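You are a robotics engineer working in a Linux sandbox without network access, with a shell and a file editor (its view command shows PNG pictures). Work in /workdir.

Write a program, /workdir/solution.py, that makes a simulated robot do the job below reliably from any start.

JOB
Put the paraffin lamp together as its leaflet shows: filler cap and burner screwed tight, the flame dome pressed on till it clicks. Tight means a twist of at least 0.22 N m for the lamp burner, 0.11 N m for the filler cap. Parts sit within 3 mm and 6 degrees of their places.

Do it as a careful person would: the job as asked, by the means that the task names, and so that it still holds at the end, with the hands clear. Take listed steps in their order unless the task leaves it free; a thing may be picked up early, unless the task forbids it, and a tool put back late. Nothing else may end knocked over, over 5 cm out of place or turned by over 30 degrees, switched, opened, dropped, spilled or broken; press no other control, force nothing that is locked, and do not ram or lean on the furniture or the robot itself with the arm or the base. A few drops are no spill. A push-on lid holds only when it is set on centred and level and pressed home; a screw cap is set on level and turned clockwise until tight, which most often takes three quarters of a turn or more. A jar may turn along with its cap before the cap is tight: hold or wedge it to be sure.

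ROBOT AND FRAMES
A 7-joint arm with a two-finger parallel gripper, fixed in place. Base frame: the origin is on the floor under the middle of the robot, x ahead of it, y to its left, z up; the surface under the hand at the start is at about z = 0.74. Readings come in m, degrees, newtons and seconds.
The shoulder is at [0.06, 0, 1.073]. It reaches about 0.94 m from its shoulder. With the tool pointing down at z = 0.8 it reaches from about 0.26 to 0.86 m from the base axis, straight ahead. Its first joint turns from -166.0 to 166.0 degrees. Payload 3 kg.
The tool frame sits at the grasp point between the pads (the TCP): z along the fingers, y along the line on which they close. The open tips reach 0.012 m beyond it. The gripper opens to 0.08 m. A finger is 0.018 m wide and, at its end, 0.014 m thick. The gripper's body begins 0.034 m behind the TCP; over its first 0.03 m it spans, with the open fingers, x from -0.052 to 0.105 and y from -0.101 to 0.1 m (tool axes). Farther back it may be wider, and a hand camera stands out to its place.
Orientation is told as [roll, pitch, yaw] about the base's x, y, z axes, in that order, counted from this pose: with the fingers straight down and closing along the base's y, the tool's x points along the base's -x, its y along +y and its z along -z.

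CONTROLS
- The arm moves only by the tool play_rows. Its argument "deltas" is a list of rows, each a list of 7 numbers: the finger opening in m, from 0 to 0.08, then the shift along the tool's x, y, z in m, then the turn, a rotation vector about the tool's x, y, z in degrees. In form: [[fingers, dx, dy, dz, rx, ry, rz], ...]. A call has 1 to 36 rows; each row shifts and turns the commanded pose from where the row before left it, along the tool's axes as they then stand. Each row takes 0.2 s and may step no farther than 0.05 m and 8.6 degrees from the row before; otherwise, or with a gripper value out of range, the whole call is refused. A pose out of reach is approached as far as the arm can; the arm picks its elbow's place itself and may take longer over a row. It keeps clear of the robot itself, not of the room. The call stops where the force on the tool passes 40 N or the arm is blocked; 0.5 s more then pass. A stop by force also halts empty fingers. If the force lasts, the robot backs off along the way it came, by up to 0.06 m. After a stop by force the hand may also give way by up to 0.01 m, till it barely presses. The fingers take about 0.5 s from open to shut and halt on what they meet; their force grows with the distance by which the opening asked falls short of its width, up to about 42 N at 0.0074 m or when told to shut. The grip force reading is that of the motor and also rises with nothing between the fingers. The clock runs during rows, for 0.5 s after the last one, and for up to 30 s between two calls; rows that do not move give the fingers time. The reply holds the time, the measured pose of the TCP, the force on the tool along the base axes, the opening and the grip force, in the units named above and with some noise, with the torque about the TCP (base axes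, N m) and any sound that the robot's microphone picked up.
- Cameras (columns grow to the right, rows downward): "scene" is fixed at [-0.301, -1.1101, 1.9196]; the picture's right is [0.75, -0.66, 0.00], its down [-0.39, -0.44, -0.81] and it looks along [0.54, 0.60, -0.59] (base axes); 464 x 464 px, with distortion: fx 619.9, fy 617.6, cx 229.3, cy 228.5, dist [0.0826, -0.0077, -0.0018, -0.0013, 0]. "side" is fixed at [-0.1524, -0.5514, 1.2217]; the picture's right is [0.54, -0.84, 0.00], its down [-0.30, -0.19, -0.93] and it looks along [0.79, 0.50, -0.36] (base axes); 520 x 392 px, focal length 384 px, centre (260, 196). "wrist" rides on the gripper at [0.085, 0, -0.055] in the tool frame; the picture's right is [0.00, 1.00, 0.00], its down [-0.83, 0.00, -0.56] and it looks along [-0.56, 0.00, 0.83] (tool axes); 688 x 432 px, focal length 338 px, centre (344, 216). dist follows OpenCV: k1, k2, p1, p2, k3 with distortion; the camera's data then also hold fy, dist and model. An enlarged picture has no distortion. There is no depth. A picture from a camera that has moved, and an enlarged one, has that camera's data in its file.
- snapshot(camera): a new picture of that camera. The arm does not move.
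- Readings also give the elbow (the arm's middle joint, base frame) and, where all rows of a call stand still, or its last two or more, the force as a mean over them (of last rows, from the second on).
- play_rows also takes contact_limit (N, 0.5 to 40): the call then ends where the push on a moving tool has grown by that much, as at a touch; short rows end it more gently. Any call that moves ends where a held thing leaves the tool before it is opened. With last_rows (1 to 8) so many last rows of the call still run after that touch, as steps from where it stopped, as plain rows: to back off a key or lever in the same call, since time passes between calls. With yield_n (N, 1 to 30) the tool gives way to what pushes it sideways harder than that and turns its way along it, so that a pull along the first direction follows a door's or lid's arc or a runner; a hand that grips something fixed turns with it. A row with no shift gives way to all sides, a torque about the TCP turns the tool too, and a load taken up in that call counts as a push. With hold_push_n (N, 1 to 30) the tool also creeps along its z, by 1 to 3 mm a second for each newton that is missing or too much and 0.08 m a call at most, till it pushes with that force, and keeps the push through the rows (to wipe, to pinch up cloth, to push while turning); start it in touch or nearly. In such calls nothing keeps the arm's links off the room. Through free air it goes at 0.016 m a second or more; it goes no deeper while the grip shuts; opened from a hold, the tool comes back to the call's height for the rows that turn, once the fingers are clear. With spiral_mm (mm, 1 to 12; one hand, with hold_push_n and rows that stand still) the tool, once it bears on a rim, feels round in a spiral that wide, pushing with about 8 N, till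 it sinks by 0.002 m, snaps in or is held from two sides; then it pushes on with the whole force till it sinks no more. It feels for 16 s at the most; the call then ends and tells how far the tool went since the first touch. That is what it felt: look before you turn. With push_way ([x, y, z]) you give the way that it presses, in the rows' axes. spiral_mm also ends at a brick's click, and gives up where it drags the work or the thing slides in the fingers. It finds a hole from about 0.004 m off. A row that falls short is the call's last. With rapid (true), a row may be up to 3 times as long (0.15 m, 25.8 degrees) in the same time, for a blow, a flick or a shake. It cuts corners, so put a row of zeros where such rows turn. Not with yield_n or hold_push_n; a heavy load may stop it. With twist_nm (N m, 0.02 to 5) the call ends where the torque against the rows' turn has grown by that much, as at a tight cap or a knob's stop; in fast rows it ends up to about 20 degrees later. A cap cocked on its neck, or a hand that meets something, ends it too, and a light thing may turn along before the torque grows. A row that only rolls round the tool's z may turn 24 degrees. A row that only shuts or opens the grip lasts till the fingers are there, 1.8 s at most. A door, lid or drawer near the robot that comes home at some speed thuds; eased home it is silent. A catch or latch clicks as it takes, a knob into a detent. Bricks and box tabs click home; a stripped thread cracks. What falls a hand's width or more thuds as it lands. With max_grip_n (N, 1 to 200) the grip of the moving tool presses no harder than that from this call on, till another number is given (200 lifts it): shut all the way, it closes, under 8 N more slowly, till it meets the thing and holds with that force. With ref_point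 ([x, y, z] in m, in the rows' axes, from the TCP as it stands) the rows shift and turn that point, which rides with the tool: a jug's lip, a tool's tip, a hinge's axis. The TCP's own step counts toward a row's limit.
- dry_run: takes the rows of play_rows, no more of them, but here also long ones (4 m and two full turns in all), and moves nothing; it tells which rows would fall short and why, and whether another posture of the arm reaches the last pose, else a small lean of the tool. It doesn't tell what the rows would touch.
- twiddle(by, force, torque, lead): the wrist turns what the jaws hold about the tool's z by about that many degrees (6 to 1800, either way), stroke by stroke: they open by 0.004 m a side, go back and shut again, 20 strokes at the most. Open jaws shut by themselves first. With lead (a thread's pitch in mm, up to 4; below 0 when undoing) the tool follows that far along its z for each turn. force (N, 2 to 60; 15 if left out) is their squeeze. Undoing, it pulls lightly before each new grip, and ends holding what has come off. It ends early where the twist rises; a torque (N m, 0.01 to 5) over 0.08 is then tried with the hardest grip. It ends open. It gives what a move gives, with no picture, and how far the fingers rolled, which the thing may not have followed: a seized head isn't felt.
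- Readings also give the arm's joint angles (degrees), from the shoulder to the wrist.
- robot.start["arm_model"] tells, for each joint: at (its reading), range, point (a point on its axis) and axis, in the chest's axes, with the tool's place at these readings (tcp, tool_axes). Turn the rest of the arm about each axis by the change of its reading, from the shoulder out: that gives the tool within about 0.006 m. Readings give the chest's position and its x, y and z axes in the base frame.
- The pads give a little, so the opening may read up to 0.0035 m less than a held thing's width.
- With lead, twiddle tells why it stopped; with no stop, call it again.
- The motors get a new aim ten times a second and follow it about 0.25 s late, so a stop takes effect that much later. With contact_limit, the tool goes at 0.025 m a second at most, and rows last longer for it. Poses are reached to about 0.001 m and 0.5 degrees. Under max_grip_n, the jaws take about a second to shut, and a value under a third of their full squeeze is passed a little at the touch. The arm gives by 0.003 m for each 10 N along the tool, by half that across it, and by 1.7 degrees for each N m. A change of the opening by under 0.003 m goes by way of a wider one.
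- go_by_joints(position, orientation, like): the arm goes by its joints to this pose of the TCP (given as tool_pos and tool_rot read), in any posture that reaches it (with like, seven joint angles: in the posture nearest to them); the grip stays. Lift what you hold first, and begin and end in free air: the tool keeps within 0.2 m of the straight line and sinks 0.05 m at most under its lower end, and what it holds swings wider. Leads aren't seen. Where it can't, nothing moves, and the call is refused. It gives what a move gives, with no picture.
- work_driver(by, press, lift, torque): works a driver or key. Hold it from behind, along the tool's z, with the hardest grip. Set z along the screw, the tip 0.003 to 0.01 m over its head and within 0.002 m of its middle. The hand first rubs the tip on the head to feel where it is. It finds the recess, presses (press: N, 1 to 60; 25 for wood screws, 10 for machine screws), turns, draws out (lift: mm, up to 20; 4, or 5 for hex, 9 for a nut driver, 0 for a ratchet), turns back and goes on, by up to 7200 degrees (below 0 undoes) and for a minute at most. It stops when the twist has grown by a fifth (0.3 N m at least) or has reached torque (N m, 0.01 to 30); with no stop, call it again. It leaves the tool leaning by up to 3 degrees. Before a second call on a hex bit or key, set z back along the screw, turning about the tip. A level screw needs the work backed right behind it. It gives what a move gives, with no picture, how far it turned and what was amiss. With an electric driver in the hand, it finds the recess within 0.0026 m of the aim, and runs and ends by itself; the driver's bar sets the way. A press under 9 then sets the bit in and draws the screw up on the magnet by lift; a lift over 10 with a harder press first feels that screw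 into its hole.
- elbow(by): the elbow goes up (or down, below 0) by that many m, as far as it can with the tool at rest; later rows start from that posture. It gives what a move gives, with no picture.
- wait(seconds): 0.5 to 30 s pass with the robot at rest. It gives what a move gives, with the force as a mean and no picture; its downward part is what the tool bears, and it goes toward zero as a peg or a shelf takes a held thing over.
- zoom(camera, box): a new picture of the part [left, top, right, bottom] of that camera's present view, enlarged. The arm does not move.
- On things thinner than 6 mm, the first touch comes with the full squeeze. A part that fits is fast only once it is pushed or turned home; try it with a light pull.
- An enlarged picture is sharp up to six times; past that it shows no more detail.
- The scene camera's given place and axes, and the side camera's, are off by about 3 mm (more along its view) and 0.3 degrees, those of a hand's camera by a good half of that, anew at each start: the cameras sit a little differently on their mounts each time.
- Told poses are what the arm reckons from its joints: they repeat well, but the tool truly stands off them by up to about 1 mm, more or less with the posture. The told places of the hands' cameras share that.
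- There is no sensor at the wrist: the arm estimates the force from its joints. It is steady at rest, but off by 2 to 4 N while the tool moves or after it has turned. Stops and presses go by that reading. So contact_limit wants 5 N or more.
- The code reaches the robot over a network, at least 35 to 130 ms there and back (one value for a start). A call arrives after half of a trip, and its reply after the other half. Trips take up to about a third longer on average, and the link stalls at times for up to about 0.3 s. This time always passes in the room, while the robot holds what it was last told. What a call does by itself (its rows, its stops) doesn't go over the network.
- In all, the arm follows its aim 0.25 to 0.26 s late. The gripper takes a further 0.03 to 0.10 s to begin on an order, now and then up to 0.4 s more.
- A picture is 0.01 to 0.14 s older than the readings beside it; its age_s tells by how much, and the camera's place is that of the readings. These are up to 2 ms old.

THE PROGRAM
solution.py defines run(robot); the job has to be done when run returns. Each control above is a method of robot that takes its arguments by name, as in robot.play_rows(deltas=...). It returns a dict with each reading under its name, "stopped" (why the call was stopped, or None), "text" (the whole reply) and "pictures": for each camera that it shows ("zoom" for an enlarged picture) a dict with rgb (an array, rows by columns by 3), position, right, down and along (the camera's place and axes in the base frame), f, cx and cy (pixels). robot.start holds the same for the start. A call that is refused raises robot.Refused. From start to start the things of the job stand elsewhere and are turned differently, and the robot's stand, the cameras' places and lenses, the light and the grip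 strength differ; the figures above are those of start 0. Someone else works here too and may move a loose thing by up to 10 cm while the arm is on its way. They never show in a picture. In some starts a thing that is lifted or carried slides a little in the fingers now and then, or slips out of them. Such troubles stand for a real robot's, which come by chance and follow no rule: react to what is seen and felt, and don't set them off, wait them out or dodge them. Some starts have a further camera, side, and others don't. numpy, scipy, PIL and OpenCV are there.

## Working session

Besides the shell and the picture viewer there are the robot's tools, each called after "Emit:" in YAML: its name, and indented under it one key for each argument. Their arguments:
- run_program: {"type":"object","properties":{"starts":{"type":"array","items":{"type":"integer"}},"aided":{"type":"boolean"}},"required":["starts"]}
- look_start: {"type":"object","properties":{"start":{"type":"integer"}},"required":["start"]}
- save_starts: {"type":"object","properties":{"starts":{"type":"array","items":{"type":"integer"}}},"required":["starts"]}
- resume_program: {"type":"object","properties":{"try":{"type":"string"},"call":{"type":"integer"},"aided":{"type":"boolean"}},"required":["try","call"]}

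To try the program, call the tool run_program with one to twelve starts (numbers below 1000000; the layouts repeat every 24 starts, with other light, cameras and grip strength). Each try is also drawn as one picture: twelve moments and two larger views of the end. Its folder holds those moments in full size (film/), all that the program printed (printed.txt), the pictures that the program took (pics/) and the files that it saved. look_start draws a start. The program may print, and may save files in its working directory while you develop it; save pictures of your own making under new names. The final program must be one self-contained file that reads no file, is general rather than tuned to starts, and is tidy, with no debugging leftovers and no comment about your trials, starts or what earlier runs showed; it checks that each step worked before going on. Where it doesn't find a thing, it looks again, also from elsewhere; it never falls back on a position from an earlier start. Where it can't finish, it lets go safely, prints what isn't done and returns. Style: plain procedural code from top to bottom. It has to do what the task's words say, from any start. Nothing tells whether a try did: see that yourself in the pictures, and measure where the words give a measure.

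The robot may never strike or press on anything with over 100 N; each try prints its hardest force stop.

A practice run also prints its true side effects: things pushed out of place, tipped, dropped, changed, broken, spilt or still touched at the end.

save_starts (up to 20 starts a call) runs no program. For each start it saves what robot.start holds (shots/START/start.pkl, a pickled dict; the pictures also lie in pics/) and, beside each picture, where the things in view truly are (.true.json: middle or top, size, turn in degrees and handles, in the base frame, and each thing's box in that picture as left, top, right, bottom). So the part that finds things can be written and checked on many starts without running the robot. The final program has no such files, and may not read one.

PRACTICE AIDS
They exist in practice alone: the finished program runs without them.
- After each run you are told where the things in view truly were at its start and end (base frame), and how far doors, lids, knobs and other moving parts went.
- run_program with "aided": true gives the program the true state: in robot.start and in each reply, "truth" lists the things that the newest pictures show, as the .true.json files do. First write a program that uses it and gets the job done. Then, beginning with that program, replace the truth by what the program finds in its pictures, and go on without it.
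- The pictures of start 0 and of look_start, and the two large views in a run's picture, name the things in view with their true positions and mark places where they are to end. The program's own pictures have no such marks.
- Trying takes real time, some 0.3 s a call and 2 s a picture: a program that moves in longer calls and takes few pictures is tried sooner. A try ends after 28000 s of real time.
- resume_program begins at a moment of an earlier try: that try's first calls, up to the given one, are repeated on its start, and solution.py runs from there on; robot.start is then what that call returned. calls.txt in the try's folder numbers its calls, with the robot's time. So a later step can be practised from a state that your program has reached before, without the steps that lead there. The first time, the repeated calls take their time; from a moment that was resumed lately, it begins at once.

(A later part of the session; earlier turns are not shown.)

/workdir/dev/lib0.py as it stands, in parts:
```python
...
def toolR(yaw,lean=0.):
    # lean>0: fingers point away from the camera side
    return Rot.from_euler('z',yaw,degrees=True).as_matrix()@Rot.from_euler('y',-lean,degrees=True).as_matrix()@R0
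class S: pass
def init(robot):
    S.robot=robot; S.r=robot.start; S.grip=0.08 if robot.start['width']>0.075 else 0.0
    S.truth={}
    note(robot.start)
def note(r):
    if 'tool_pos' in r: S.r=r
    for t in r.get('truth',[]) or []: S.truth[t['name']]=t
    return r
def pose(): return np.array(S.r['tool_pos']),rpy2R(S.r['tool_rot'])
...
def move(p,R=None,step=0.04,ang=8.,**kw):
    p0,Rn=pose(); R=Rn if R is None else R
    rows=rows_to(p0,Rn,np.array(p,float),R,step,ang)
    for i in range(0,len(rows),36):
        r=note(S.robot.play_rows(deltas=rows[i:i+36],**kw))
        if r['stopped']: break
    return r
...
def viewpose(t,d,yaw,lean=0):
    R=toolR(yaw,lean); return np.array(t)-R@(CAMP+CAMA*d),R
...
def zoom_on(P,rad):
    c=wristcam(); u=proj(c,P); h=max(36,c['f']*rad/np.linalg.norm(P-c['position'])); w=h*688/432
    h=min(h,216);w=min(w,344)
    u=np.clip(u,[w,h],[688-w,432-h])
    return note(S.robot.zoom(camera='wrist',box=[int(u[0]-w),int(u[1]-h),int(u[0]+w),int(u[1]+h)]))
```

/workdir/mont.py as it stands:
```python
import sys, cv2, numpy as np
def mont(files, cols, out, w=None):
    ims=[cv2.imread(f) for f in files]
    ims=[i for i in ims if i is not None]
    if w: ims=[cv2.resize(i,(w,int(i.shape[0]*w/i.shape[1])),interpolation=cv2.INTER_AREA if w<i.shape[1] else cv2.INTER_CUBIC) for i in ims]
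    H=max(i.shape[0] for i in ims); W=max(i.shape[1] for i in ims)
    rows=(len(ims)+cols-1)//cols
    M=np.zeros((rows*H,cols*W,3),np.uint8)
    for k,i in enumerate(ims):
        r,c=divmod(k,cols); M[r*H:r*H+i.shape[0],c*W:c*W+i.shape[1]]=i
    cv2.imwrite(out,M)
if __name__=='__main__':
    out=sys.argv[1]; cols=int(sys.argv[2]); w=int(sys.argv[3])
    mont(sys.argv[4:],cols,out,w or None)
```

```bash
cd /workdir; cut -c1-130 runs/004_start5/printed.txt | head -12; ls runs/004_start5/pics/*.png | xargs -n1 basename | tr '\n' ' '; f=($(ls runs/004_start5/pics/*zoom.png)); python3 mont.py tmp/a.png 3 0 ${f[0]} ${f[2]} ${f[4]} ${f[1]} ${f[3]} ${f[5]};  python3 mont.py tmp/b.png 2 600 ${f[6]} ${f[7]} ${f[8]} ${f[9]}
```

```text
 t 2.7 p [0.4188, -0.2, 0.9297] r [-0.1, -0.2, -30.0] F [-0.8, 1.0, 0.2] T [-0.18, -0.21, -0.01] w 0.0799 0.0 stop None {"joints a
 t 3.8 p [0.419, -0.1997, 0.9298] r [-0.1, -0.2, -30.0] F [-1.0, 0.8, -0.2] T [-0.16, -0.16, -0.05] w 0.0799 0.0 stop None {'mean 
 t 5.4 p [0.419, -0.1997, 0.9297] r [-0.1, -0.2, -30.0] F [-1.0, 1.0, -0.4] T [-0.18, -0.2, -0.03] w 0.0799 0.1 stop None {'mean f
 t 6.2 p [0.4207, -0.2002, 0.9298] r [0.0, 0.3, -30.5] F [-1.1, 1.5, -0.1] T [-0.07, -0.24, 0.04] w 0.0799 0.0 stop None {"joints 
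 t 9.3 p [0.4197, -0.2009, 0.9302] r [-0.1, -0.1, 60.2] F [2.6, -0.1, -0.1] T [0.01, 0.25, 0.01] w 0.0799 0.1 stop None {"joints a
 t 10.5 p [0.4196, -0.2008, 0.9301] r [-0.1, -0.1, 60.1] F [2.8, 0.0, -0.2] T [0.0, 0.22, -0.01] w 0.0799 0.1 stop None {'mean for
 t 12.1 p [0.4196, -0.2008, 0.9301] r [-0.1, -0.1, 60.1] F [2.6, 0.2, -0.5] T [-0.03, 0.17, 0.0] w 0.0799 0.1 stop None {'mean for
 t 12.9 p [0.4199, -0.1994, 0.9298] r [-0.1, -0.1, 59.6] F [2.3, -1.4, -0.6] T [0.0, 0.09, 0.08] w 0.0799 0.1 stop None {"joints a
 t 16.1 p [0.42, -0.1997, 0.9299] r [-0.1, 0.0, 150.1] F [0.7, -0.9, -0.4] T [-0.08, 0.0, 0.02] w 0.0799 0.1 stop None {"joints al
 t 17.2 p [0.4201, -0.1997, 0.9299] r [-0.1, 0.0, 149.9] F [0.8, -0.6, -0.6] T [-0.14, 0.05, -0.01] w 0.0799 0.1 stop None {'mean 
 t 18.7 p [0.4201, -0.1997, 0.9299] r [-0.1, 0.0, 149.9] F [0.7, -0.7, -0.7] T [-0.12, 0.01, 0.0] w 0.0799 0.0 stop None {'mean fo
 t 19.5 p [0.4201, -0.1997, 0.9299] r [-0.1, 0.0, 149.9] F [0.6, -0.5, -0.6] T [-0.16, 0.01, -0.01] w 0.0799 0.0 stop None {"joint
000_scene.png 000_side.png 000_wrist.png 006_zoom.png 007_zoom.png 013_zoom.png 014_zoom.png 020_zoom.png 021_zoom.png 022_zoom.png 024_zoom.png 027_wrist.png 029_zoom.png 032_zoom.png 035_wrist.png 036_scene.png 
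```

View /workdir/tmp/a.png

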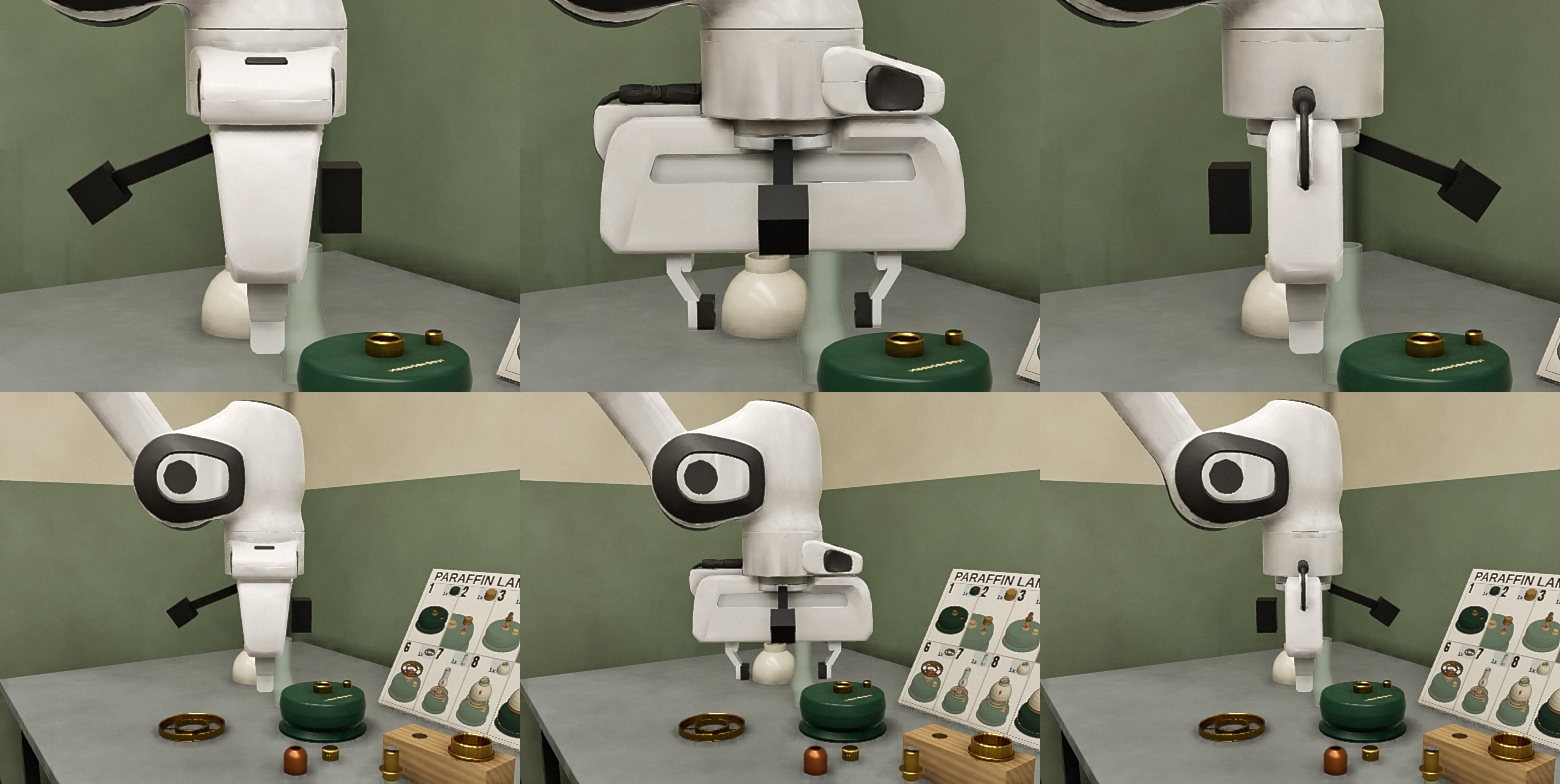

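View /workdir/tmp/b.png

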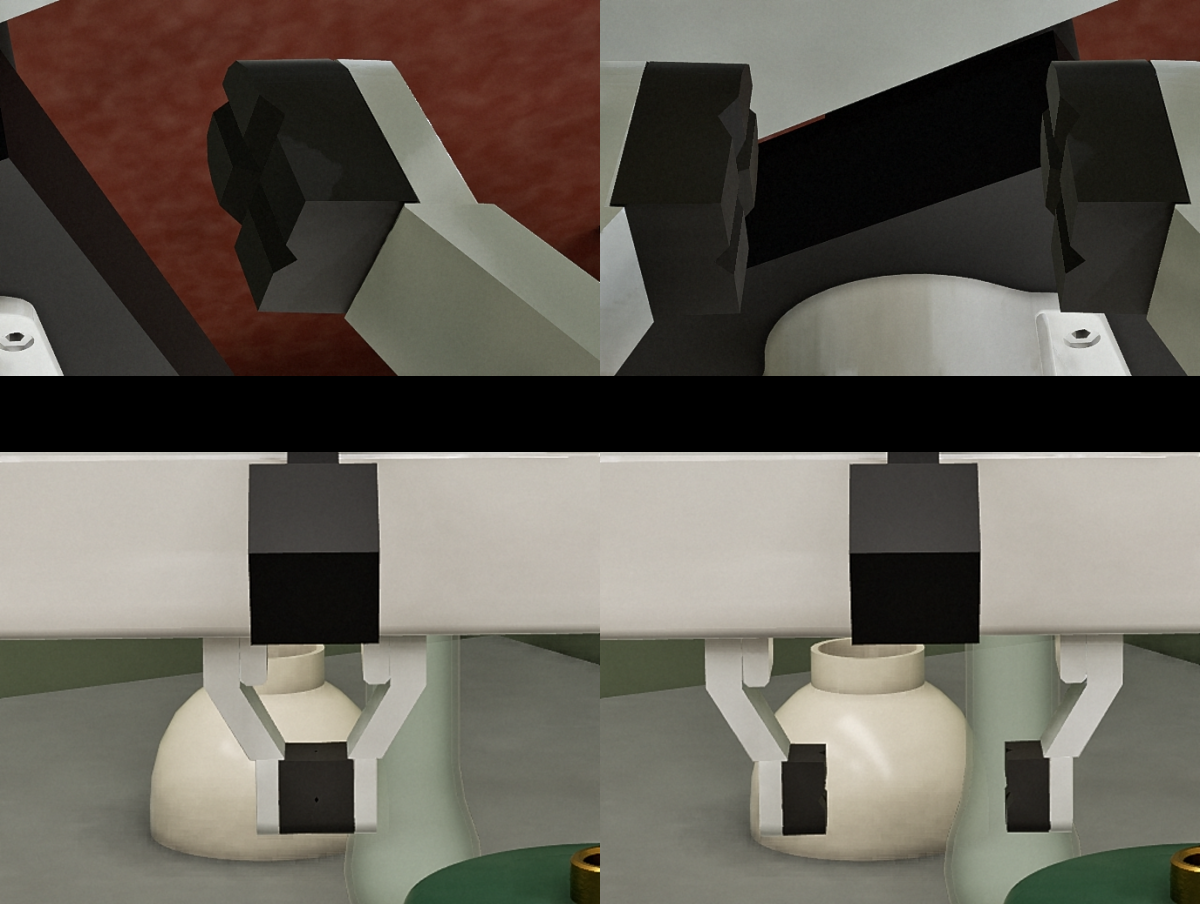

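```bash
cd /workdir; cat > dev/util.py <<'EOF'
import numpy as np, cv2, json, glob, os
def load(f):
    d=json.load(open(f.replace('.png','.json')))
    d={k:(np.array(v,float) if isinstance(v,list) else v) for k,v in d.items()}
    d['rgb']=cv2.imread(f)[:,:,::-1].copy(); return d
def proj(pic,P):
    d=np.asarray(P,float)-pic['position']; z=d@pic['along']
    return np.stack([pic['cx']+pic['f']*(d@pic['right'])/z,pic['cy']+pic['f']*(d@pic['down'])/z],-1)
def ray(pic,u):
    u=np.asarray(u,float)
    return pic['along']+(u[...,:1]-pic['cx'])/pic['f']*pic['right']+(u[...,1:]-pic['cy'])/pic['f']*pic['down']
def onz(pic,u,z):
    d=ray(pic,u); return pic['position']+d*((z-pic['position'][2])/d[...,2:])
EOF
cat > dev/m1.py <<'EOF'
import sys; sys.path.insert(0,'/workdir/dev')
from util import *
fs=sorted(glob.glob('/workdir/runs/003_start3/pics/*zoom.png'))
P=[load(f) for f in fs]
print({k:v for k,v in P[0].items() if k!='rgb'})
def circ(p,z,l,r,t,b):
    cu=(l+r)/2; cv=(t+b)/2
    A=onz(p,[[l,cv],[r,cv],[cu,t],[cu,b]],z)
    c=(A[2]+A[3])/2
    return c, np.linalg.norm(A[0]-A[1])/2, np.linalg.norm(A[2]-A[3])/2
def prof(p,c,pts):
    # pts: ('n',row) near side point with known r ; ('s',col,row) silhouette
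    out=[]
    for u in pts:
        d=ray(p,u); o=p['position']-c
        t=-(o[:2]@d[:2])/(d[:2]@d[:2]); q=o+t*d
        out.append((round(1000*np.hypot(*q[:2]),1),round(1000*(q[2]+c[2]-0.74),1)))
    return out
def nearz(p,c,col,row,r,far=False):
    d=ray(p,[col,row]); o=p['position']-c
    t=(np.hypot(*o[:2])+(r if far else -r))/np.hypot(*d[:2]); return round(1000*(p['position'][2]+t*d[2]-0.74),1)
def show(n,*a):
    c,r1,r2=circ(*a); print(n,c.round(4),round(r1*1000,2),round(r2*1000,2)); return c
show('neck outer',P[0],.82,303,384,190,270); show('neck inner',P[0],.82,313,374,200,261)
show('filler outer',P[0],.815,194,232,182,222); show('filler in',P[0],.815,198,228,186,217); show('body',P[0],.79,174,513,46,384)
c=show('neck low',P[1],.82,304,381,268,306)
print('tank sil',prof(P[1],c,[[180,118],[173,200],[176,230],[185,255]]), [nearz(P[1],c,342,v,r) for v,r in((29,.078),(35,.078),(78,.07),(168,.069),(245,.0165))],nearz(P[1],c,342,323,.066,True))
show('cap top',P[2],.757,265,429,145,302)
c=show('cap low',P[3],.757,274,410,215,282); print('cap',prof(P[3],c,[[268,170],[266,240]]),[nearz(P[3],c,341,v,.0133) for v in(129,173,203)])
show('wick top',P[4],.819,315,388,208,280); show('tube top',P[4],.815,307,397,196,286); show('flange',P[4],.787,284,421,155,291)
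c=show('wick low',P[5],.819,310,377,344,377); print('wick',prof(P[5],c,[[310,70],[309,170],[299,210],[276,252],[301,280],[301,335]]),[nearz(P[5],c,343,v,r) for v,r in((54,.008),(184,.0105),(220,.0155),(225,.0155),(237,.0095),(329,.0095),(336,.0085))])
show('burner top out',P[6],.815,216,482,84,346);show('burner top in',P[6],.815,231,466,99,333); show('flange',P[6],.799,207,490,66,349); show('hole',P[6],.799,299,399,158,258)
c=show('burner low',P[7],.815,219,480,204,331); print([nearz(P[7],c,350,v,r) for v,r in((111,.0295),(128,.0295),(138,.026),(257,.024))],nearz(P[7],c,350,236,.0105,True),nearz(P[7],c,350,264,.024,True))
show('dome top out',P[8],.775,279,413,172,304);show('dome top in',P[8],.775,298,394,192,285)
c=show('dome low',P[9],.775,283,402,267,323); print('dome',prof(P[9],c,[[249,115],[245,240],[260,282],[288,310]]),nearz(P[9],c,343,72,.017))
show('ring out',P[10],.753,160,524,35,394);show('ring in',P[10],.753,168,516,42,386);show('flat in',P[10],.743,193,492,62,357);show('hub out',P[10],.751,249,435,124,309);show('hub in',P[10],.751,257,427,131,301)
c=show('ring low',P[11],.753,162,524,113,323); print([nearz(P[11],c,343,v,r) for v,r in((83,.0575),(170,.0295),(143,.0295))],nearz(P[11],c,343,277,.0295,True),nearz(P[11],c,343,285,.0485,True))
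show('chim out',P[12],.875,289,403,191,304);show('chim in',P[12],.875,298,395,200,295)
c=show('chim low',P[13],.875,294,394,360,396); print('chim',prof(P[13],c,[[291,78],[290,110],[280,145],[280,165],[297,215],[298,240],[294,375]]),nearz(P[13],c,343,47,.023))
show('shade out',P[14],.824,262,438,153,327);show('shade in',P[14],.824,273,427,164,316);show('shade body',P[14],.745,190,502,41,355)
c=show('shade low',P[15],.824,261,428,288,363); print('shade',prof(P[15],c,[[192,70],[185,120],[186,160],[198,210],[225,260],[260,295]]),nearz(P[15],c,344,3,.053),nearz(P[15],c,344,244,.0245))
EOF
python3 dev/m1.py
```

```text
{'position': array([ 0.567 , -0.1239,  1.1043]), 'right': array([ 2.372e-01,  9.715e-01, -5.000e-04]), 'down': array([ 0.9592, -0.2341,  0.1583]), 'along': array([ 0.1537, -0.038 , -0.9874]), 'f': 711.6, 'cx': 344.0, 'cy': 217.1, 'age_s': 0.032}
neck outer [ 0.6165 -0.1363  0.82  ] 16.44 16.49
neck inner [ 0.6166 -0.1364  0.82  ] 12.38 12.57
filler outer [ 0.5932 -0.1858  0.815 ] 7.8 8.29
filler in [ 0.593  -0.1857  0.815 ] 6.16 6.42
body [ 0.6178 -0.1367  0.79  ] 75.79 76.6
neck low [ 0.6106 -0.1352  0.82  ] 16.43 18.71
tank sil [(np.float64(76.8), np.float64(4.0)), (np.float64(75.1), np.float64(47.5)), (np.float64(72.2), np.float64(61.5)), (np.float64(67.3), np.float64(72.2))] [np.float64(5.7), np.float64(8.8), np.float64(23.7), np.float64(65.2), np.float64(68.1)] 68.1
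cap top [ 0.7079 -0.3886  0.757 ] 13.12 13.17
cap low [ 0.706  -0.3878  0.757 ] 11.88 11.79
cap [(np.float64(13.2), np.float64(1.0)), (np.float64(13.3), np.float64(15.4))] [np.float64(0.5), np.float64(9.5), np.float64(15.5)]
wick top [ 0.6823 -0.2894  0.819 ] 7.45 7.47
tube top [ 0.6824 -0.2894  0.815 ] 9.32 9.46
flange [ 0.683 -0.29   0.787] 15.53 15.61
wick low [ 0.6798 -0.285   0.819 ] 7.22 8.28
wick [(np.float64(7.9), np.float64(1.9)), (np.float64(7.9), np.float64(30.4)), (np.float64(10.1), np.float64(41.3)), (np.float64(15.1), np.float64(52.5)), (np.float64(9.4), np.float64(59.4)), (np.float64(9.2), np.float64(72.9))] [np.float64(3.0), np.float64(40.6), np.float64(52.9), np.float64(54.1), np.float64(53.6), np.float64(76.1), np.float64(77.2)]
burner top out [ 0.4963 -0.4148  0.815 ] 26.41 26.34
burner top in [ 0.4964 -0.415   0.815 ] 23.34 23.53
flange [ 0.497  -0.4156  0.799 ] 29.54 29.89
hole [ 0.4968 -0.4153  0.799 ] 10.44 10.56
burner low [ 0.4932 -0.412   0.815 ] 26.0 25.96
[np.float64(56.4), np.float64(60.3), np.float64(60.2), np.float64(85.3)] 60.6 59.7
dome top out [ 0.7942 -0.0603  0.775 ] 10.31 10.55
dome top in [ 0.7942 -0.0603  0.775 ] 7.38 7.43
dome low [ 0.7916 -0.0605  0.775 ] 10.23 10.1
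dome [(np.float64(17.0), np.float64(-1.6)), (np.float64(17.0), np.float64(24.5)), (np.float64(14.2), np.float64(32.7)), (np.float64(9.3), np.float64(38.0))] 0.1
ring out [0.5671 0.0984 0.753 ] 57.52 57.46
ring in [0.5668 0.0983 0.753 ] 54.99 55.05
flat in [0.5665 0.0984 0.743 ] 48.7 48.61
hub out [0.5669 0.0983 0.751 ] 29.59 29.8
hub in [0.5667 0.0983 0.751 ] 27.04 27.38
ring low [0.5642 0.0968 0.753 ] 56.4 56.98
[np.float64(2.3), np.float64(11.2), np.float64(0.8)] 11.0 2.2
chim out [0.7302 0.0302 0.875 ] 17.78 17.97
chim in [0.7302 0.0303 0.875 ] 15.13 15.1
chim low [0.7259 0.0298 0.875 ] 17.59 17.47
chim [(np.float64(22.4), np.float64(0.2)), (np.float64(22.3), np.float64(17.3)), (np.float64(25.9), np.float64(35.6)), (np.float64(25.5), np.float64(45.4)), (np.float64(18.2), np.float64(68.1)), (np.float64(17.5), np.float64(79.3)), (np.float64(17.6), np.float64(133.9))] 1.8
shade out [0.6973 0.2993 0.824 ] 24.83 25.15
shade in [0.6972 0.2992 0.824 ] 21.72 21.97
shade body [0.7005 0.3007 0.745 ] 56.03 57.36
shade low [0.6929 0.2963 0.824 ] 25.04 26.36
shade [(np.float64(52.4), np.float64(-6.9)), (np.float64(53.2), np.float64(13.9)), (np.float64(51.7), np.float64(29.3)), (np.float64(46.6), np.float64(46.9)), (np.float64(37.1), np.float64(63.3)), (np.float64(25.8), np.float64(74.1))] 2.5 68.8
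```

```bash
cd /workdir; cat > dev/e3.py <<'EOF'
def run(robot):
    init(robot)
    T=dict(S.truth); log=[]
    for name,rad,d in [('lamp tank',.095,.25),('filler cap',.022,.22),('wick tube',.05,.22),('lamp burner',.042,.21),('flame dome',.03,.22),('shade ring',.065,.22),('lamp chimney',.08,.27),('lamp shade',.072,.25)]:
        c=np.array(T[name]['centre'])
        az=np.degrees(np.arctan2(c[1],c[0]-.06))
        views=[(0,-30),(0,0),(-80,0),(80,0),(170,30)]
        if name=='lamp tank': views=[(0,-30),(0,0),(-90,0),(0,-1),(90,0),(180,0),(180,30)]
        for dy,pitch in views:
            p,R=viewpose(c,d+(0.08 if pitch<0 else 0),az+dy,-pitch)
            p0,Rn=pose()
            y0=S.r['tool_rot'][2]
            if dy==0 and pitch<0:
                move(p0+[0,0,max(0,1.0-p0[2])]); move([.5,0,1.05],toolR(90)); move([.5,0,1.05],toolR(0))
            r=move(p,R); r=note(robot.wait(seconds=.5))
            z=zoom_on(c,rad)
            log.append((name,dy,pitch,{k:v for k,v in r.items() if k!='truth'},z['pictures']['zoom']))
            if name=='lamp tank' and pitch==0:
                z=zoom_on(c+[0,0,.035],.028)
                log.append((name,dy,pitch,{k:v for k,v in r.items() if k!='truth'},z['pictures']['zoom']))
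            print(name,dy,pitch,(np.array(r['tool_pos'])-p).round(4),r['joint angles'])
    pickle.dump((T,log),open('views.pkl','wb'))
EOF
cat dev/lib0.py dev/e3.py > solution.py
```

```text
(no output)
```

Emit:
run_program:
  starts: [5]
  aided: true

```text
start 5: the program ran to its end; ended at 233 s after 157 calls; force stops 0; side effects: none; picture: runs/005_start5/film.png
truly, at the start (base frame, m): lamp tank middle [0.673, 0.029, 0.78], turned 1.0 degrees; wick tube middle [0.57, -0.257, 0.78], turned 51.0 degrees; shade ring middle [0.472, 0.142, 0.746], turned 143.0 degrees; lamp chimney middle [0.686, 0.182, 0.807], turned 99.0 degrees; lamp shade middle [0.739, 0.387, 0.782], turned -171.0 degrees; filler cap middle [0.6, -0.091, 0.749], turned -82.0 degrees; lamp burner middle [0.687, -0.285, 0.799], turned -84.0 degrees; flame dome middle [0.53, -0.1, 0.757], turned 71.0 degrees
truly, at the end (base frame, m): lamp tank middle [0.673, 0.029, 0.78], turned 1.0 degrees; wick tube middle [0.57, -0.257, 0.78], turned 51.0 degrees; shade ring middle [0.472, 0.142, 0.746], turned 143.0 degrees; lamp chimney middle [0.686, 0.182, 0.807], turned 99.0 degrees; lamp shade middle [0.739, 0.387, 0.782], turned -171.0 degrees; filler cap middle [0.6, -0.091, 0.749], turned -82.0 degrees; lamp burner middle [0.687, -0.285, 0.799], turned -84.0 degrees; flame dome middle [0.53, -0.1, 0.757], turned 71.0 degrees
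6, -68.9, 94.5, 117.9, 73.0, 76.6, 40.7]
wick tube 80 0 [-0.0001 -0.0004  0.0001] [-141.4, -50.9, 103.8, 119.1, 58.7, 62.2, -120.7]
wick tube 170 30 [-0.0003  0.0007  0.0004] [-162.9, -15.2, 147.2, 142.4, 50.9, -5.0, -207.8]
lamp burner 0 -30 [-0.0012 -0.0005  0.    ] [-114.6, -63.2, 94.1, 140.5, 103.6, 49.5, -62.0]
lamp burner 0 0 [ 0.     -0.0006 -0.0008] [-146.9, -67.5, 100.9, 97.2, 68.3, 77.0, -34.8]
lamp burner -80 0 [-0.0003  0.0005  0.0006] [-148.2, -73.4, 97.9, 89.7, 73.4, 82.4, 48.4]
lamp burner 80 0 [-0.0007  0.0003  0.0003] [-156.0, -63.0, 107.7, 90.5, 62.2, 74.2, -113.4]
lamp burner 170 30 [0.0001 0.     0.0005] [-156.4, -33.9, 136.0, 118.5, 57.0, 12.6, -208.5]
flame dome 0 -30 [ 0.0007 -0.0007  0.0013] [-59.5, -39.2, 77.8, 173.6, 118.5, 24.3, -80.2]
flame dome 0 0 [-0.0013 -0.0008  0.    ] [-103.7, -33.3, 96.4, 144.9, 52.2, 44.0, -36.4]
flame dome -80 0 [ 0.001   0.0002 -0.0004] [-104.0, -50.2, 97.7, 136.7, 64.2, 57.5, 41.8]
flame dome 80 0 [-0.0004 -0.0007  0.0003] [-124.5, -20.7, 110.7, 140.4, 33.6, 37.1, -108.6]
flame dome 170 30 [ 0.0001  0.0008 -0.0004] [-126.7, -10.9, 116.7, 162.6, -7.7, -17.0, -157.1]
shade ring 0 -30 [ 0.0735 -0.0342  0.0699] [-43.5, -65.0, 68.9, 171.2, 81.7, 57.6, -53.3]
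shade ring 0 0 [-0.0005  0.0004  0.0003] [-63.7, -57.0, 91.0, 150.4, 73.4, 61.2, -48.8]
shade ring -80 0 [0.0007 0.0004 0.0001] [-64.6, -65.7, 92.6, 143.6, 76.6, 69.2, 35.9]
shade ring 80 0 [-0.0004 -0.0009  0.0001] [-75.8, -46.0, 95.4, 145.3, 64.9, 52.6, -129.3]
shade ring 170 30 [ 0.0003  0.0004 -0.0003] [-121.4, -4.5, 135.6, 146.7, -146.1, -0.1, -27.7]
lamp chimney 0 -30 [-0.0002  0.0003  0.0002] [-140.8, 11.7, 144.5, 160.3, -59.9, -0.2, 46.0]
lamp chimney 0 0 [-0.0005  0.0001 -0.0007] [-111.4, -21.4, 124.3, 116.3, 22.0, 53.3, -14.9]
lamp chimney -80 0 [ 0.0004 -0.0004  0.0009] [-106.3, -39.6, 117.5, 100.8, 38.9, 64.6, 62.3]
lamp chimney 80 0 [-0.0002  0.      0.0005] [-130.9, -28.9, 135.8, 102.5, 23.4, 58.2, -100.2]
lamp chimney 170 30 [0.0004 0.0001 0.0005] [-128.6, -13.0, 145.8, 129.9, 2.8, 9.9, -169.1]
lamp shade 0 -30 [-0.0004  0.0004  0.0006] [-119.7, -16.5, 156.5, 133.9, 53.0, 2.2, -42.7]
lamp shade 0 0 [-0.0004  0.0002 -0.0003] [-123.4, -46.1, 142.8, 79.7, 29.0, 63.7, -15.0]
lamp shade -80 0 [ 0.     -0.0003 -0.0002] [-121.8, -60.9, 133.1, 58.1, 41.3, 75.6, 68.9]
lamp shade 80 0 [-0.0003  0.0001  0.0004] [-132.0, -58.8, 138.7, 58.5, 35.7, 73.9, -97.4]
lamp shade 170 30 [0.0003 0.0002 0.0002] [-124.1, -37.7, 152.7, 99.9, 24.5, 17.7, -183.5]
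```

```bash
cd /workdir; find . -name views.pkl; cat > dev/rev.py <<'EOF'
import numpy as np, cv2
from scipy.ndimage import map_coordinates
def hidden(V,P,eye):
    """Which points P (part frame) the body with profile V hides from eye."""
    a,b=V[:-1],V[1:]
    d=eye-P; d=d/np.linalg.norm(d,axis=1,keepdims=True)
    dz=b[:,1]-a[:,1]; dz=np.where(np.abs(dz)<1e-6,1e-6,dz)
    m=(b[:,0]-a[:,0])/dz
    r0=a[:,0]+m*(P[:,2:]-a[:,1]); r1=m*d[:,2:]
    A=(d[:,:2]**2).sum(1)[:,None]-r1**2
    B=(d[:,:2]*P[:,:2]).sum(1)[:,None]-r0*r1
    C=(P[:,:2]**2).sum(1)[:,None]-r0**2
    D=B*B-A*C; ok=D>0; sq=np.sqrt(np.abs(D)); out=np.zeros(len(P),bool)
    for s in (-1,1):
        t=(-B+s*sq)/A; u=(P[:,2:]+t*d[:,2:]-a[:,1])/dz
        out|=(ok&(t>0.0006)&(u>=0)&(u<=1)).any(1)
    return out
def outline(V,eye,step):
    """returns k,t,phi,kind (0 rim,1 generator), sil flag"""
    seg=V[1:]-V[:-1]; L=np.linalg.norm(seg,axis=1); n=np.stack([seg[:,1],-seg[:,0]],1)/L[:,None]
    rho=np.hypot(*eye[:2]); ph0=np.arctan2(eye[1],eye[0]); out=[]
    for k in range(len(V)):
        r,z=V[k]
        if r<1e-3: continue
        ph=np.linspace(0,2*np.pi,max(12,int(2*np.pi*r/step)),endpoint=False)
        i,j=max(k-1,0),min(k,len(n)-1)
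        f=[n[s,0]*(rho*np.cos(ph)-r)+n[s,1]*(eye[2]-z) for s in (i,j)]
        convex=n[i,0]*n[j,1]-n[i,1]*n[j,0]>0
        sharp=n[i]@n[j]<0.85 or i==j
        sil=(f[0]*f[1]<0)&convex
        if i==j: sil=f[0]>0
        m=sil|((f[0]>0)&(f[1]>0)&sharp)
        out+=[(j,float(k-j),p+ph0,0,s) for p,s in zip(ph[m],sil[m])]
    for k in range(len(n)):
        if n[k,0]<0.05: continue
        c=(n[k,0]*V[k,0]+n[k,1]*(V[k,1]-eye[2]))/(n[k,0]*rho+1e-9)
        if abs(c)>=1: continue
        N=int(L[k]*rho/np.linalg.norm(eye)/step+.5)
        for s in (-1,1):
            out+=[(k,(i+.5)/N,ph0+s*np.arccos(c),1,1) for i in range(N)]
    o=np.array(out)
    return o[~hidden(V,points(V,o)[0],eye)]
def points(V,o):
    k=o[:,0].astype(int); t=o[:,1:2]; c,s=np.cos(o[:,2]),np.sin(o[:,2])
    rz=V[k]*(1-t)+V[k+1]*t; sg=V[k+1]-V[k]
    P=np.stack([rz[:,0]*c,rz[:,0]*s,rz[:,1]],1)
    T=np.where(o[:,3:4]==0,np.stack([-s,c,0*c],1),np.stack([sg[:,0]*c,sg[:,0]*s,sg[:,1]],1))
    return P,T/np.linalg.norm(T,axis=1,keepdims=True)
def edges(img,u,n,W):
    s=np.arange(-W-1,W+1.01,.5); t=np.stack([-n[:,1],n[:,0]],1)
    acc=0
    for o in (-1.5,0,1.5):
        q=(u+o*t)[:,None]+s[None,:,None]*n[:,None]
        acc=acc+cv2.remap(img,q[...,0].astype('f'),q[...,1].astype('f'),cv2.INTER_LINEAR,borderMode=cv2.BORDER_REPLICATE)
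    g=np.linalg.norm(acc[:,2:]-acc[:,:-2],axis=2)/3; s=s[1:-1]
    pk=(g[:,1:-1]>=g[:,:-2])&(g[:,1:-1]>g[:,2:])
    sc=pk*np.minimum(g[:,1:-1],25)*np.exp(-.5*(s[1:-1]/(.7*W))**2)
    i=sc.argmax(1)+1; r=np.arange(len(u)); a,b,c=g[r,i-1],g[r,i],g[r,i+1]
    return s[i]+.5*.5*(a-c)/np.minimum(a-2*b+c,-1e-6), b*(sc.max(1)>0)
EOF
cat > dev/ba.py <<'EOF'
import sys,pickle; sys.path.insert(0,'/workdir/dev')
from util import *; from rev import *
from scipy.spatial.transform import Rotation as Rot
T,log=pickle.load(open('/workdir/runs/005_start5/views.pkl','rb'))
M={
'lamp tank':[(78,0),(78,3),(68,12),(68,16),(75,30),(75,48),(71,61),(67,64),(16.5,68),(16.5,79),(15.5,80),(12.3,80),(12.3,66)],
'filler cap':[(13.1,0),(13.1,15.5),(11.9,17),(0,17)],
'wick tube':[(7.9,0),(7.9,38),(10.3,38),(10.3,48),(15.5,48),(15.5,50),(9.5,50),(9.5,75),(8.5,76),(7.4,76),(7.4,79),(0,79)],
'lamp burner':[(29.5,55.5),(29.5,59.5),(26.2,59.5),(26.2,74.5),(25.5,75),(24.2,75),(23.5,74.5),(23.5,59.5),(10.5,59.5),(10.5,56)],
'flame dome':[(17,0),(17,24.5),(14.2,31),(10.3,35),(7.4,35),(7.4,26)],
'shade ring':[(57.5,0),(57.5,13),(55,13),(55,2.5),(48.6,2.5),(48.6,0)],
'hub':[(29.6,0),(29.6,11),(27.1,11),(27.1,0)],
'lamp chimney':[(22.4,0),(22.4,17),(26,35),(25.5,45),(18.2,68),(17.6,79),(17.7,135),(15.1,135),(15.1,134)],
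'lamp shade':[(52.5,0),(53,14),(51.7,28),(46.6,44),(37,59),(25,69),(25,84),(21.8,84),(21.8,69)],
}
if os.path.exists('/workdir/dev/M.pkl') and 'new' not in sys.argv: M2=pickle.load(open('/workdir/dev/M.pkl','rb'))
else: M2={}
def draw(pic,V,c,step):
    o=outline(V,pic['position']-c,step); P,_=points(V,o); im=cv2.resize(pic['rgb'][:,:,::-1],None,fx=1.5,fy=1.5,interpolation=cv2.INTER_CUBIC)
    for u,s in zip(proj(pic,P+c),o[:,4]): cv2.circle(im,(int(round((u[0]+.0)*1.5*8-4)),int(round((u[1]+.0)*1.5*8-4))),7,(255,0,255) if s else (255,255,0),-1,cv2.LINE_AA,3)
    return im
for name in sys.argv[1].split(','):
    full=[k for k in M if name in k][0]; src='shade ring' if full=='hub' else full
    V=np.array(M[full],float)/1000; V0=V.copy()
    pics=[l[4] for l in log if l[0]==src]
    imgs=[cv2.GaussianBlur(p['rgb'].astype('f'),(0,0),.7) for p in pics]
    c0=np.array([*T[src]['centre'][:2],.74]); C=np.tile(c0,(len(pics),1))
    for it,(Wmm,free) in enumerate([(3,0),(2.5,0),(2,0),(1.5,0),(1.2,0),(1,0),(1,1),(.8,1),(.6,1),(.5,1),(.4,1),(.4,1)]):
        rows=[];rhs=[];nv=V.size;N=nv+3*len(pics);st=[]
        for i,(pic,img) in enumerate(zip(pics,imgs)):
            px=np.linalg.norm(pic['position']-C[i]-[0,0,V[:,1].mean()])/pic['f']
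            o=outline(V,pic['position']-C[i],px*4)
            if it<3: o=o[o[:,4]==1]
            P,Tn=points(V,o); P=P+C[i]
            u=proj(pic,P); t=proj(pic,P+1e-4*Tn)-u; t/=np.linalg.norm(t,axis=1,keepdims=True); n=np.stack([-t[:,1],t[:,0]],1)
            m=(u>3).all(1)&(u<[685,429]).all(1); o,P,u,n=o[m],P[m],u[m],n[m]
            W=max(2,round(Wmm/1000/px)); d,g=edges(img,u-.5,n,W)
            G=np.stack([((proj(pic,P+1e-5*e)-u)*n).sum(1)/1e-5 for e in np.eye(3)],1)
            J=np.zeros((len(P),N)); J[:,nv+3*i:nv+3*i+3]=G
            k=o[:,0].astype(int); gr=G[:,0]*np.cos(o[:,2])+G[:,1]*np.sin(o[:,2]); r=np.arange(len(P))
            for kk,w in((k,1-o[:,1]),(k+1,o[:,1])): J[r,2*kk]+=w*gr; J[r,2*kk+1]+=w*G[:,2]
            w=np.sqrt(np.clip(g/8,0,1)**2/(1+(d/(.4*W))**2))*px/1e-4*.3
            rows.append(J*w[:,None]); rhs.append(d*w); st.append(np.median(np.abs(d[g>4]))*px*1000)
        pr=np.zeros((N,N)); b=np.zeros(N)
        w=1/.001 if free else 1e7
        pr[:nv,:nv]=np.eye(nv)*w; b[:nv]=((V0-V).ravel()*w) if free else 0
        pr[nv:,nv:]=np.eye(N-nv)/.001; b[nv:]=(c0-C).ravel()/.001
        pr[1,1]=1e7; b[1]=0
        x=np.linalg.lstsq(np.vstack(rows+[pr]),np.concatenate(rhs+[b]),rcond=None)[0]
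        V=V+x[:nv].reshape(-1,2); C=C+x[nv:].reshape(-1,3)
    print(full,[(round(float(a),1),round(float(b),1)) for a,b in V*1000]); print('  res',np.round(st,2)); print('  dC',((C-c0)*1000).round(1).tolist())
    ims=[draw(pics[i],V,C[i],np.linalg.norm(pics[i]['position']-C[i])/pics[i]['f']*7) for i in (0,len(pics)-1)]
    ims=[im[:,150:-150] for im in ims]
    cv2.imwrite(f'/workdir/tmp/fit_{name}.png',np.hstack(ims))
EOF
python3 dev/ba.py tank,cap,wick,burner,dome,ring,hub,chimney,"p shade"
```

```text
./runs/005_start5/views.pkl
lamp tank [(77.5, 0.0), (77.7, 1.5), (67.9, 12.2), (68.7, 15.7), (74.3, 27.5), (75.8, 45.1), (71.9, 61.5), (67.5, 66.0), (16.6, 67.5), (16.6, 80.2), (15.6, 81.3), (12.3, 79.8), (13.2, 66.6)]
  res [0.23 0.19 0.02 0.22 0.02 0.18 0.19 0.02 0.26 0.03 0.13]
  dC [[0.1, -0.7, 1.1], [0.4, -0.2, 2.7], [0.4, -0.1, -1.3], [0.3, 0.2, 1.9], [0.1, 0.1, -1.5], [1.9, -0.3, -2.4], [1.1, 0.3, 2.7], [0.9, 0.3, -1.2], [-0.5, 0.4, 0.4], [0.1, 0.3, -1.4], [-0.3, 0.3, 2.9]]
filler cap [(13.2, 0.0), (13.2, 14.9), (11.7, 16.5), (-0.0, 17.0)]
  res [0.06 0.09 0.09 0.09 0.09]
  dC [[0.3, -0.5, 1.1], [1.5, -0.1, 0.3], [0.5, -0.3, 0.4], [1.5, 0.3, 0.8], [0.3, 0.6, -0.1]]
wick tube [(7.9, -0.0), (8.0, 38.0), (10.4, 37.5), (10.4, 48.0), (14.8, 46.6), (15.5, 49.5), (9.5, 50.5), (9.5, 72.9), (7.5, 74.5), (7.5, 74.4), (7.5, 76.4), (0.0, 79.0)]
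  res [0.06 0.05 0.06 0.05 0.03]
  dC [[1.7, -0.6, 1.7], [1.9, -0.5, 0.3], [0.1, -0.9, 0.6], [2.1, 1.1, 0.5], [0.2, 0.9, -0.5]]
lamp burner [(29.5, 55.5), (29.5, 59.6), (26.2, 60.3), (26.1, 74.1), (25.4, 75.1), (24.3, 75.1), (23.2, 73.7), (23.1, 60.4), (10.3, 60.0), (10.4, 56.0)]
  res [0.1  0.12 0.14 0.12 0.15]
  dC [[-0.7, 0.3, 0.3], [0.5, -0.4, -0.2], [-0.1, 0.1, -0.4], [0.6, 0.2, 0.1], [-0.1, 0.8, -0.1]]
flame dome [(17.2, 0.0), (17.3, 24.7), (14.8, 30.9), (10.4, 34.7), (7.3, 34.7), (7.9, 25.5)]
  res [0.02 0.02 0.02 0.02 0.02]
  dC [[-0.2, 0.1, 0.7], [0.7, -0.1, 0.2], [0.3, -0.1, 0.1], [0.8, 0.5, 0.2], [0.0, 0.7, -0.3]]
shade ring [(57.2, 0.0), (57.3, 12.4), (54.5, 11.6), (54.5, 2.3), (48.4, 1.5), (48.4, 0.3)]
  res [0.07 0.07 0.08 0.08 0.11]
  dC [[1.2, -0.8, 1.1], [1.4, 0.2, 0.1], [0.8, -0.1, 0.1], [1.4, 0.4, 0.5], [0.2, 0.6, -0.6]]
hub [(29.8, 0.0), (29.5, 10.7), (27.3, 10.3), (27.2, 0.8)]
  res [0.06 0.05 0.07 0.06 0.08]
  dC [[1.4, -0.7, 1.0], [1.5, 0.3, 0.2], [0.8, 0.1, 0.4], [1.4, 0.5, 0.6], [0.2, 0.6, -0.1]]
lamp chimney [(22.6, 0.0), (22.4, 17.0), (26.2, 33.7), (26.1, 42.7), (18.8, 68.4), (17.9, 79.0), (17.9, 134.1), (15.0, 134.3), (15.0, 134.1)]
  res [0.17 0.1  0.08 0.15 0.06]
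  dC [[0.8, -1.2, 1.4], [1.6, -0.5, 0.2], [1.0, -1.0, 0.3], [1.5, 0.5, 0.1], [0.1, -0.0, -0.4]]
lamp shade [(53.4, 0.0), (53.5, 13.5), (52.3, 27.0), (48.0, 42.2), (36.3, 59.2), (25.3, 67.5), (25.3, 83.4), (22.2, 83.4), (22.3, 67.5)]
  res [0.05 0.04 0.05 0.06 0.05]
  dC [[0.5, -0.8, 1.1], [1.3, -0.0, 0.1], [0.6, -0.5, 0.1], [0.9, 0.9, 0.2], [-0.2, -0.1, -0.5]]
```

```bash
cd /workdir; python3 - <<'EOF'
import cv2,numpy as np
ims=[cv2.imread(f'tmp/fit_{n}.png') for n in('tank','wick','burner')]
cv2.imwrite('tmp/a.png',np.vstack(ims))
EOF
```

```text
(no output)
```

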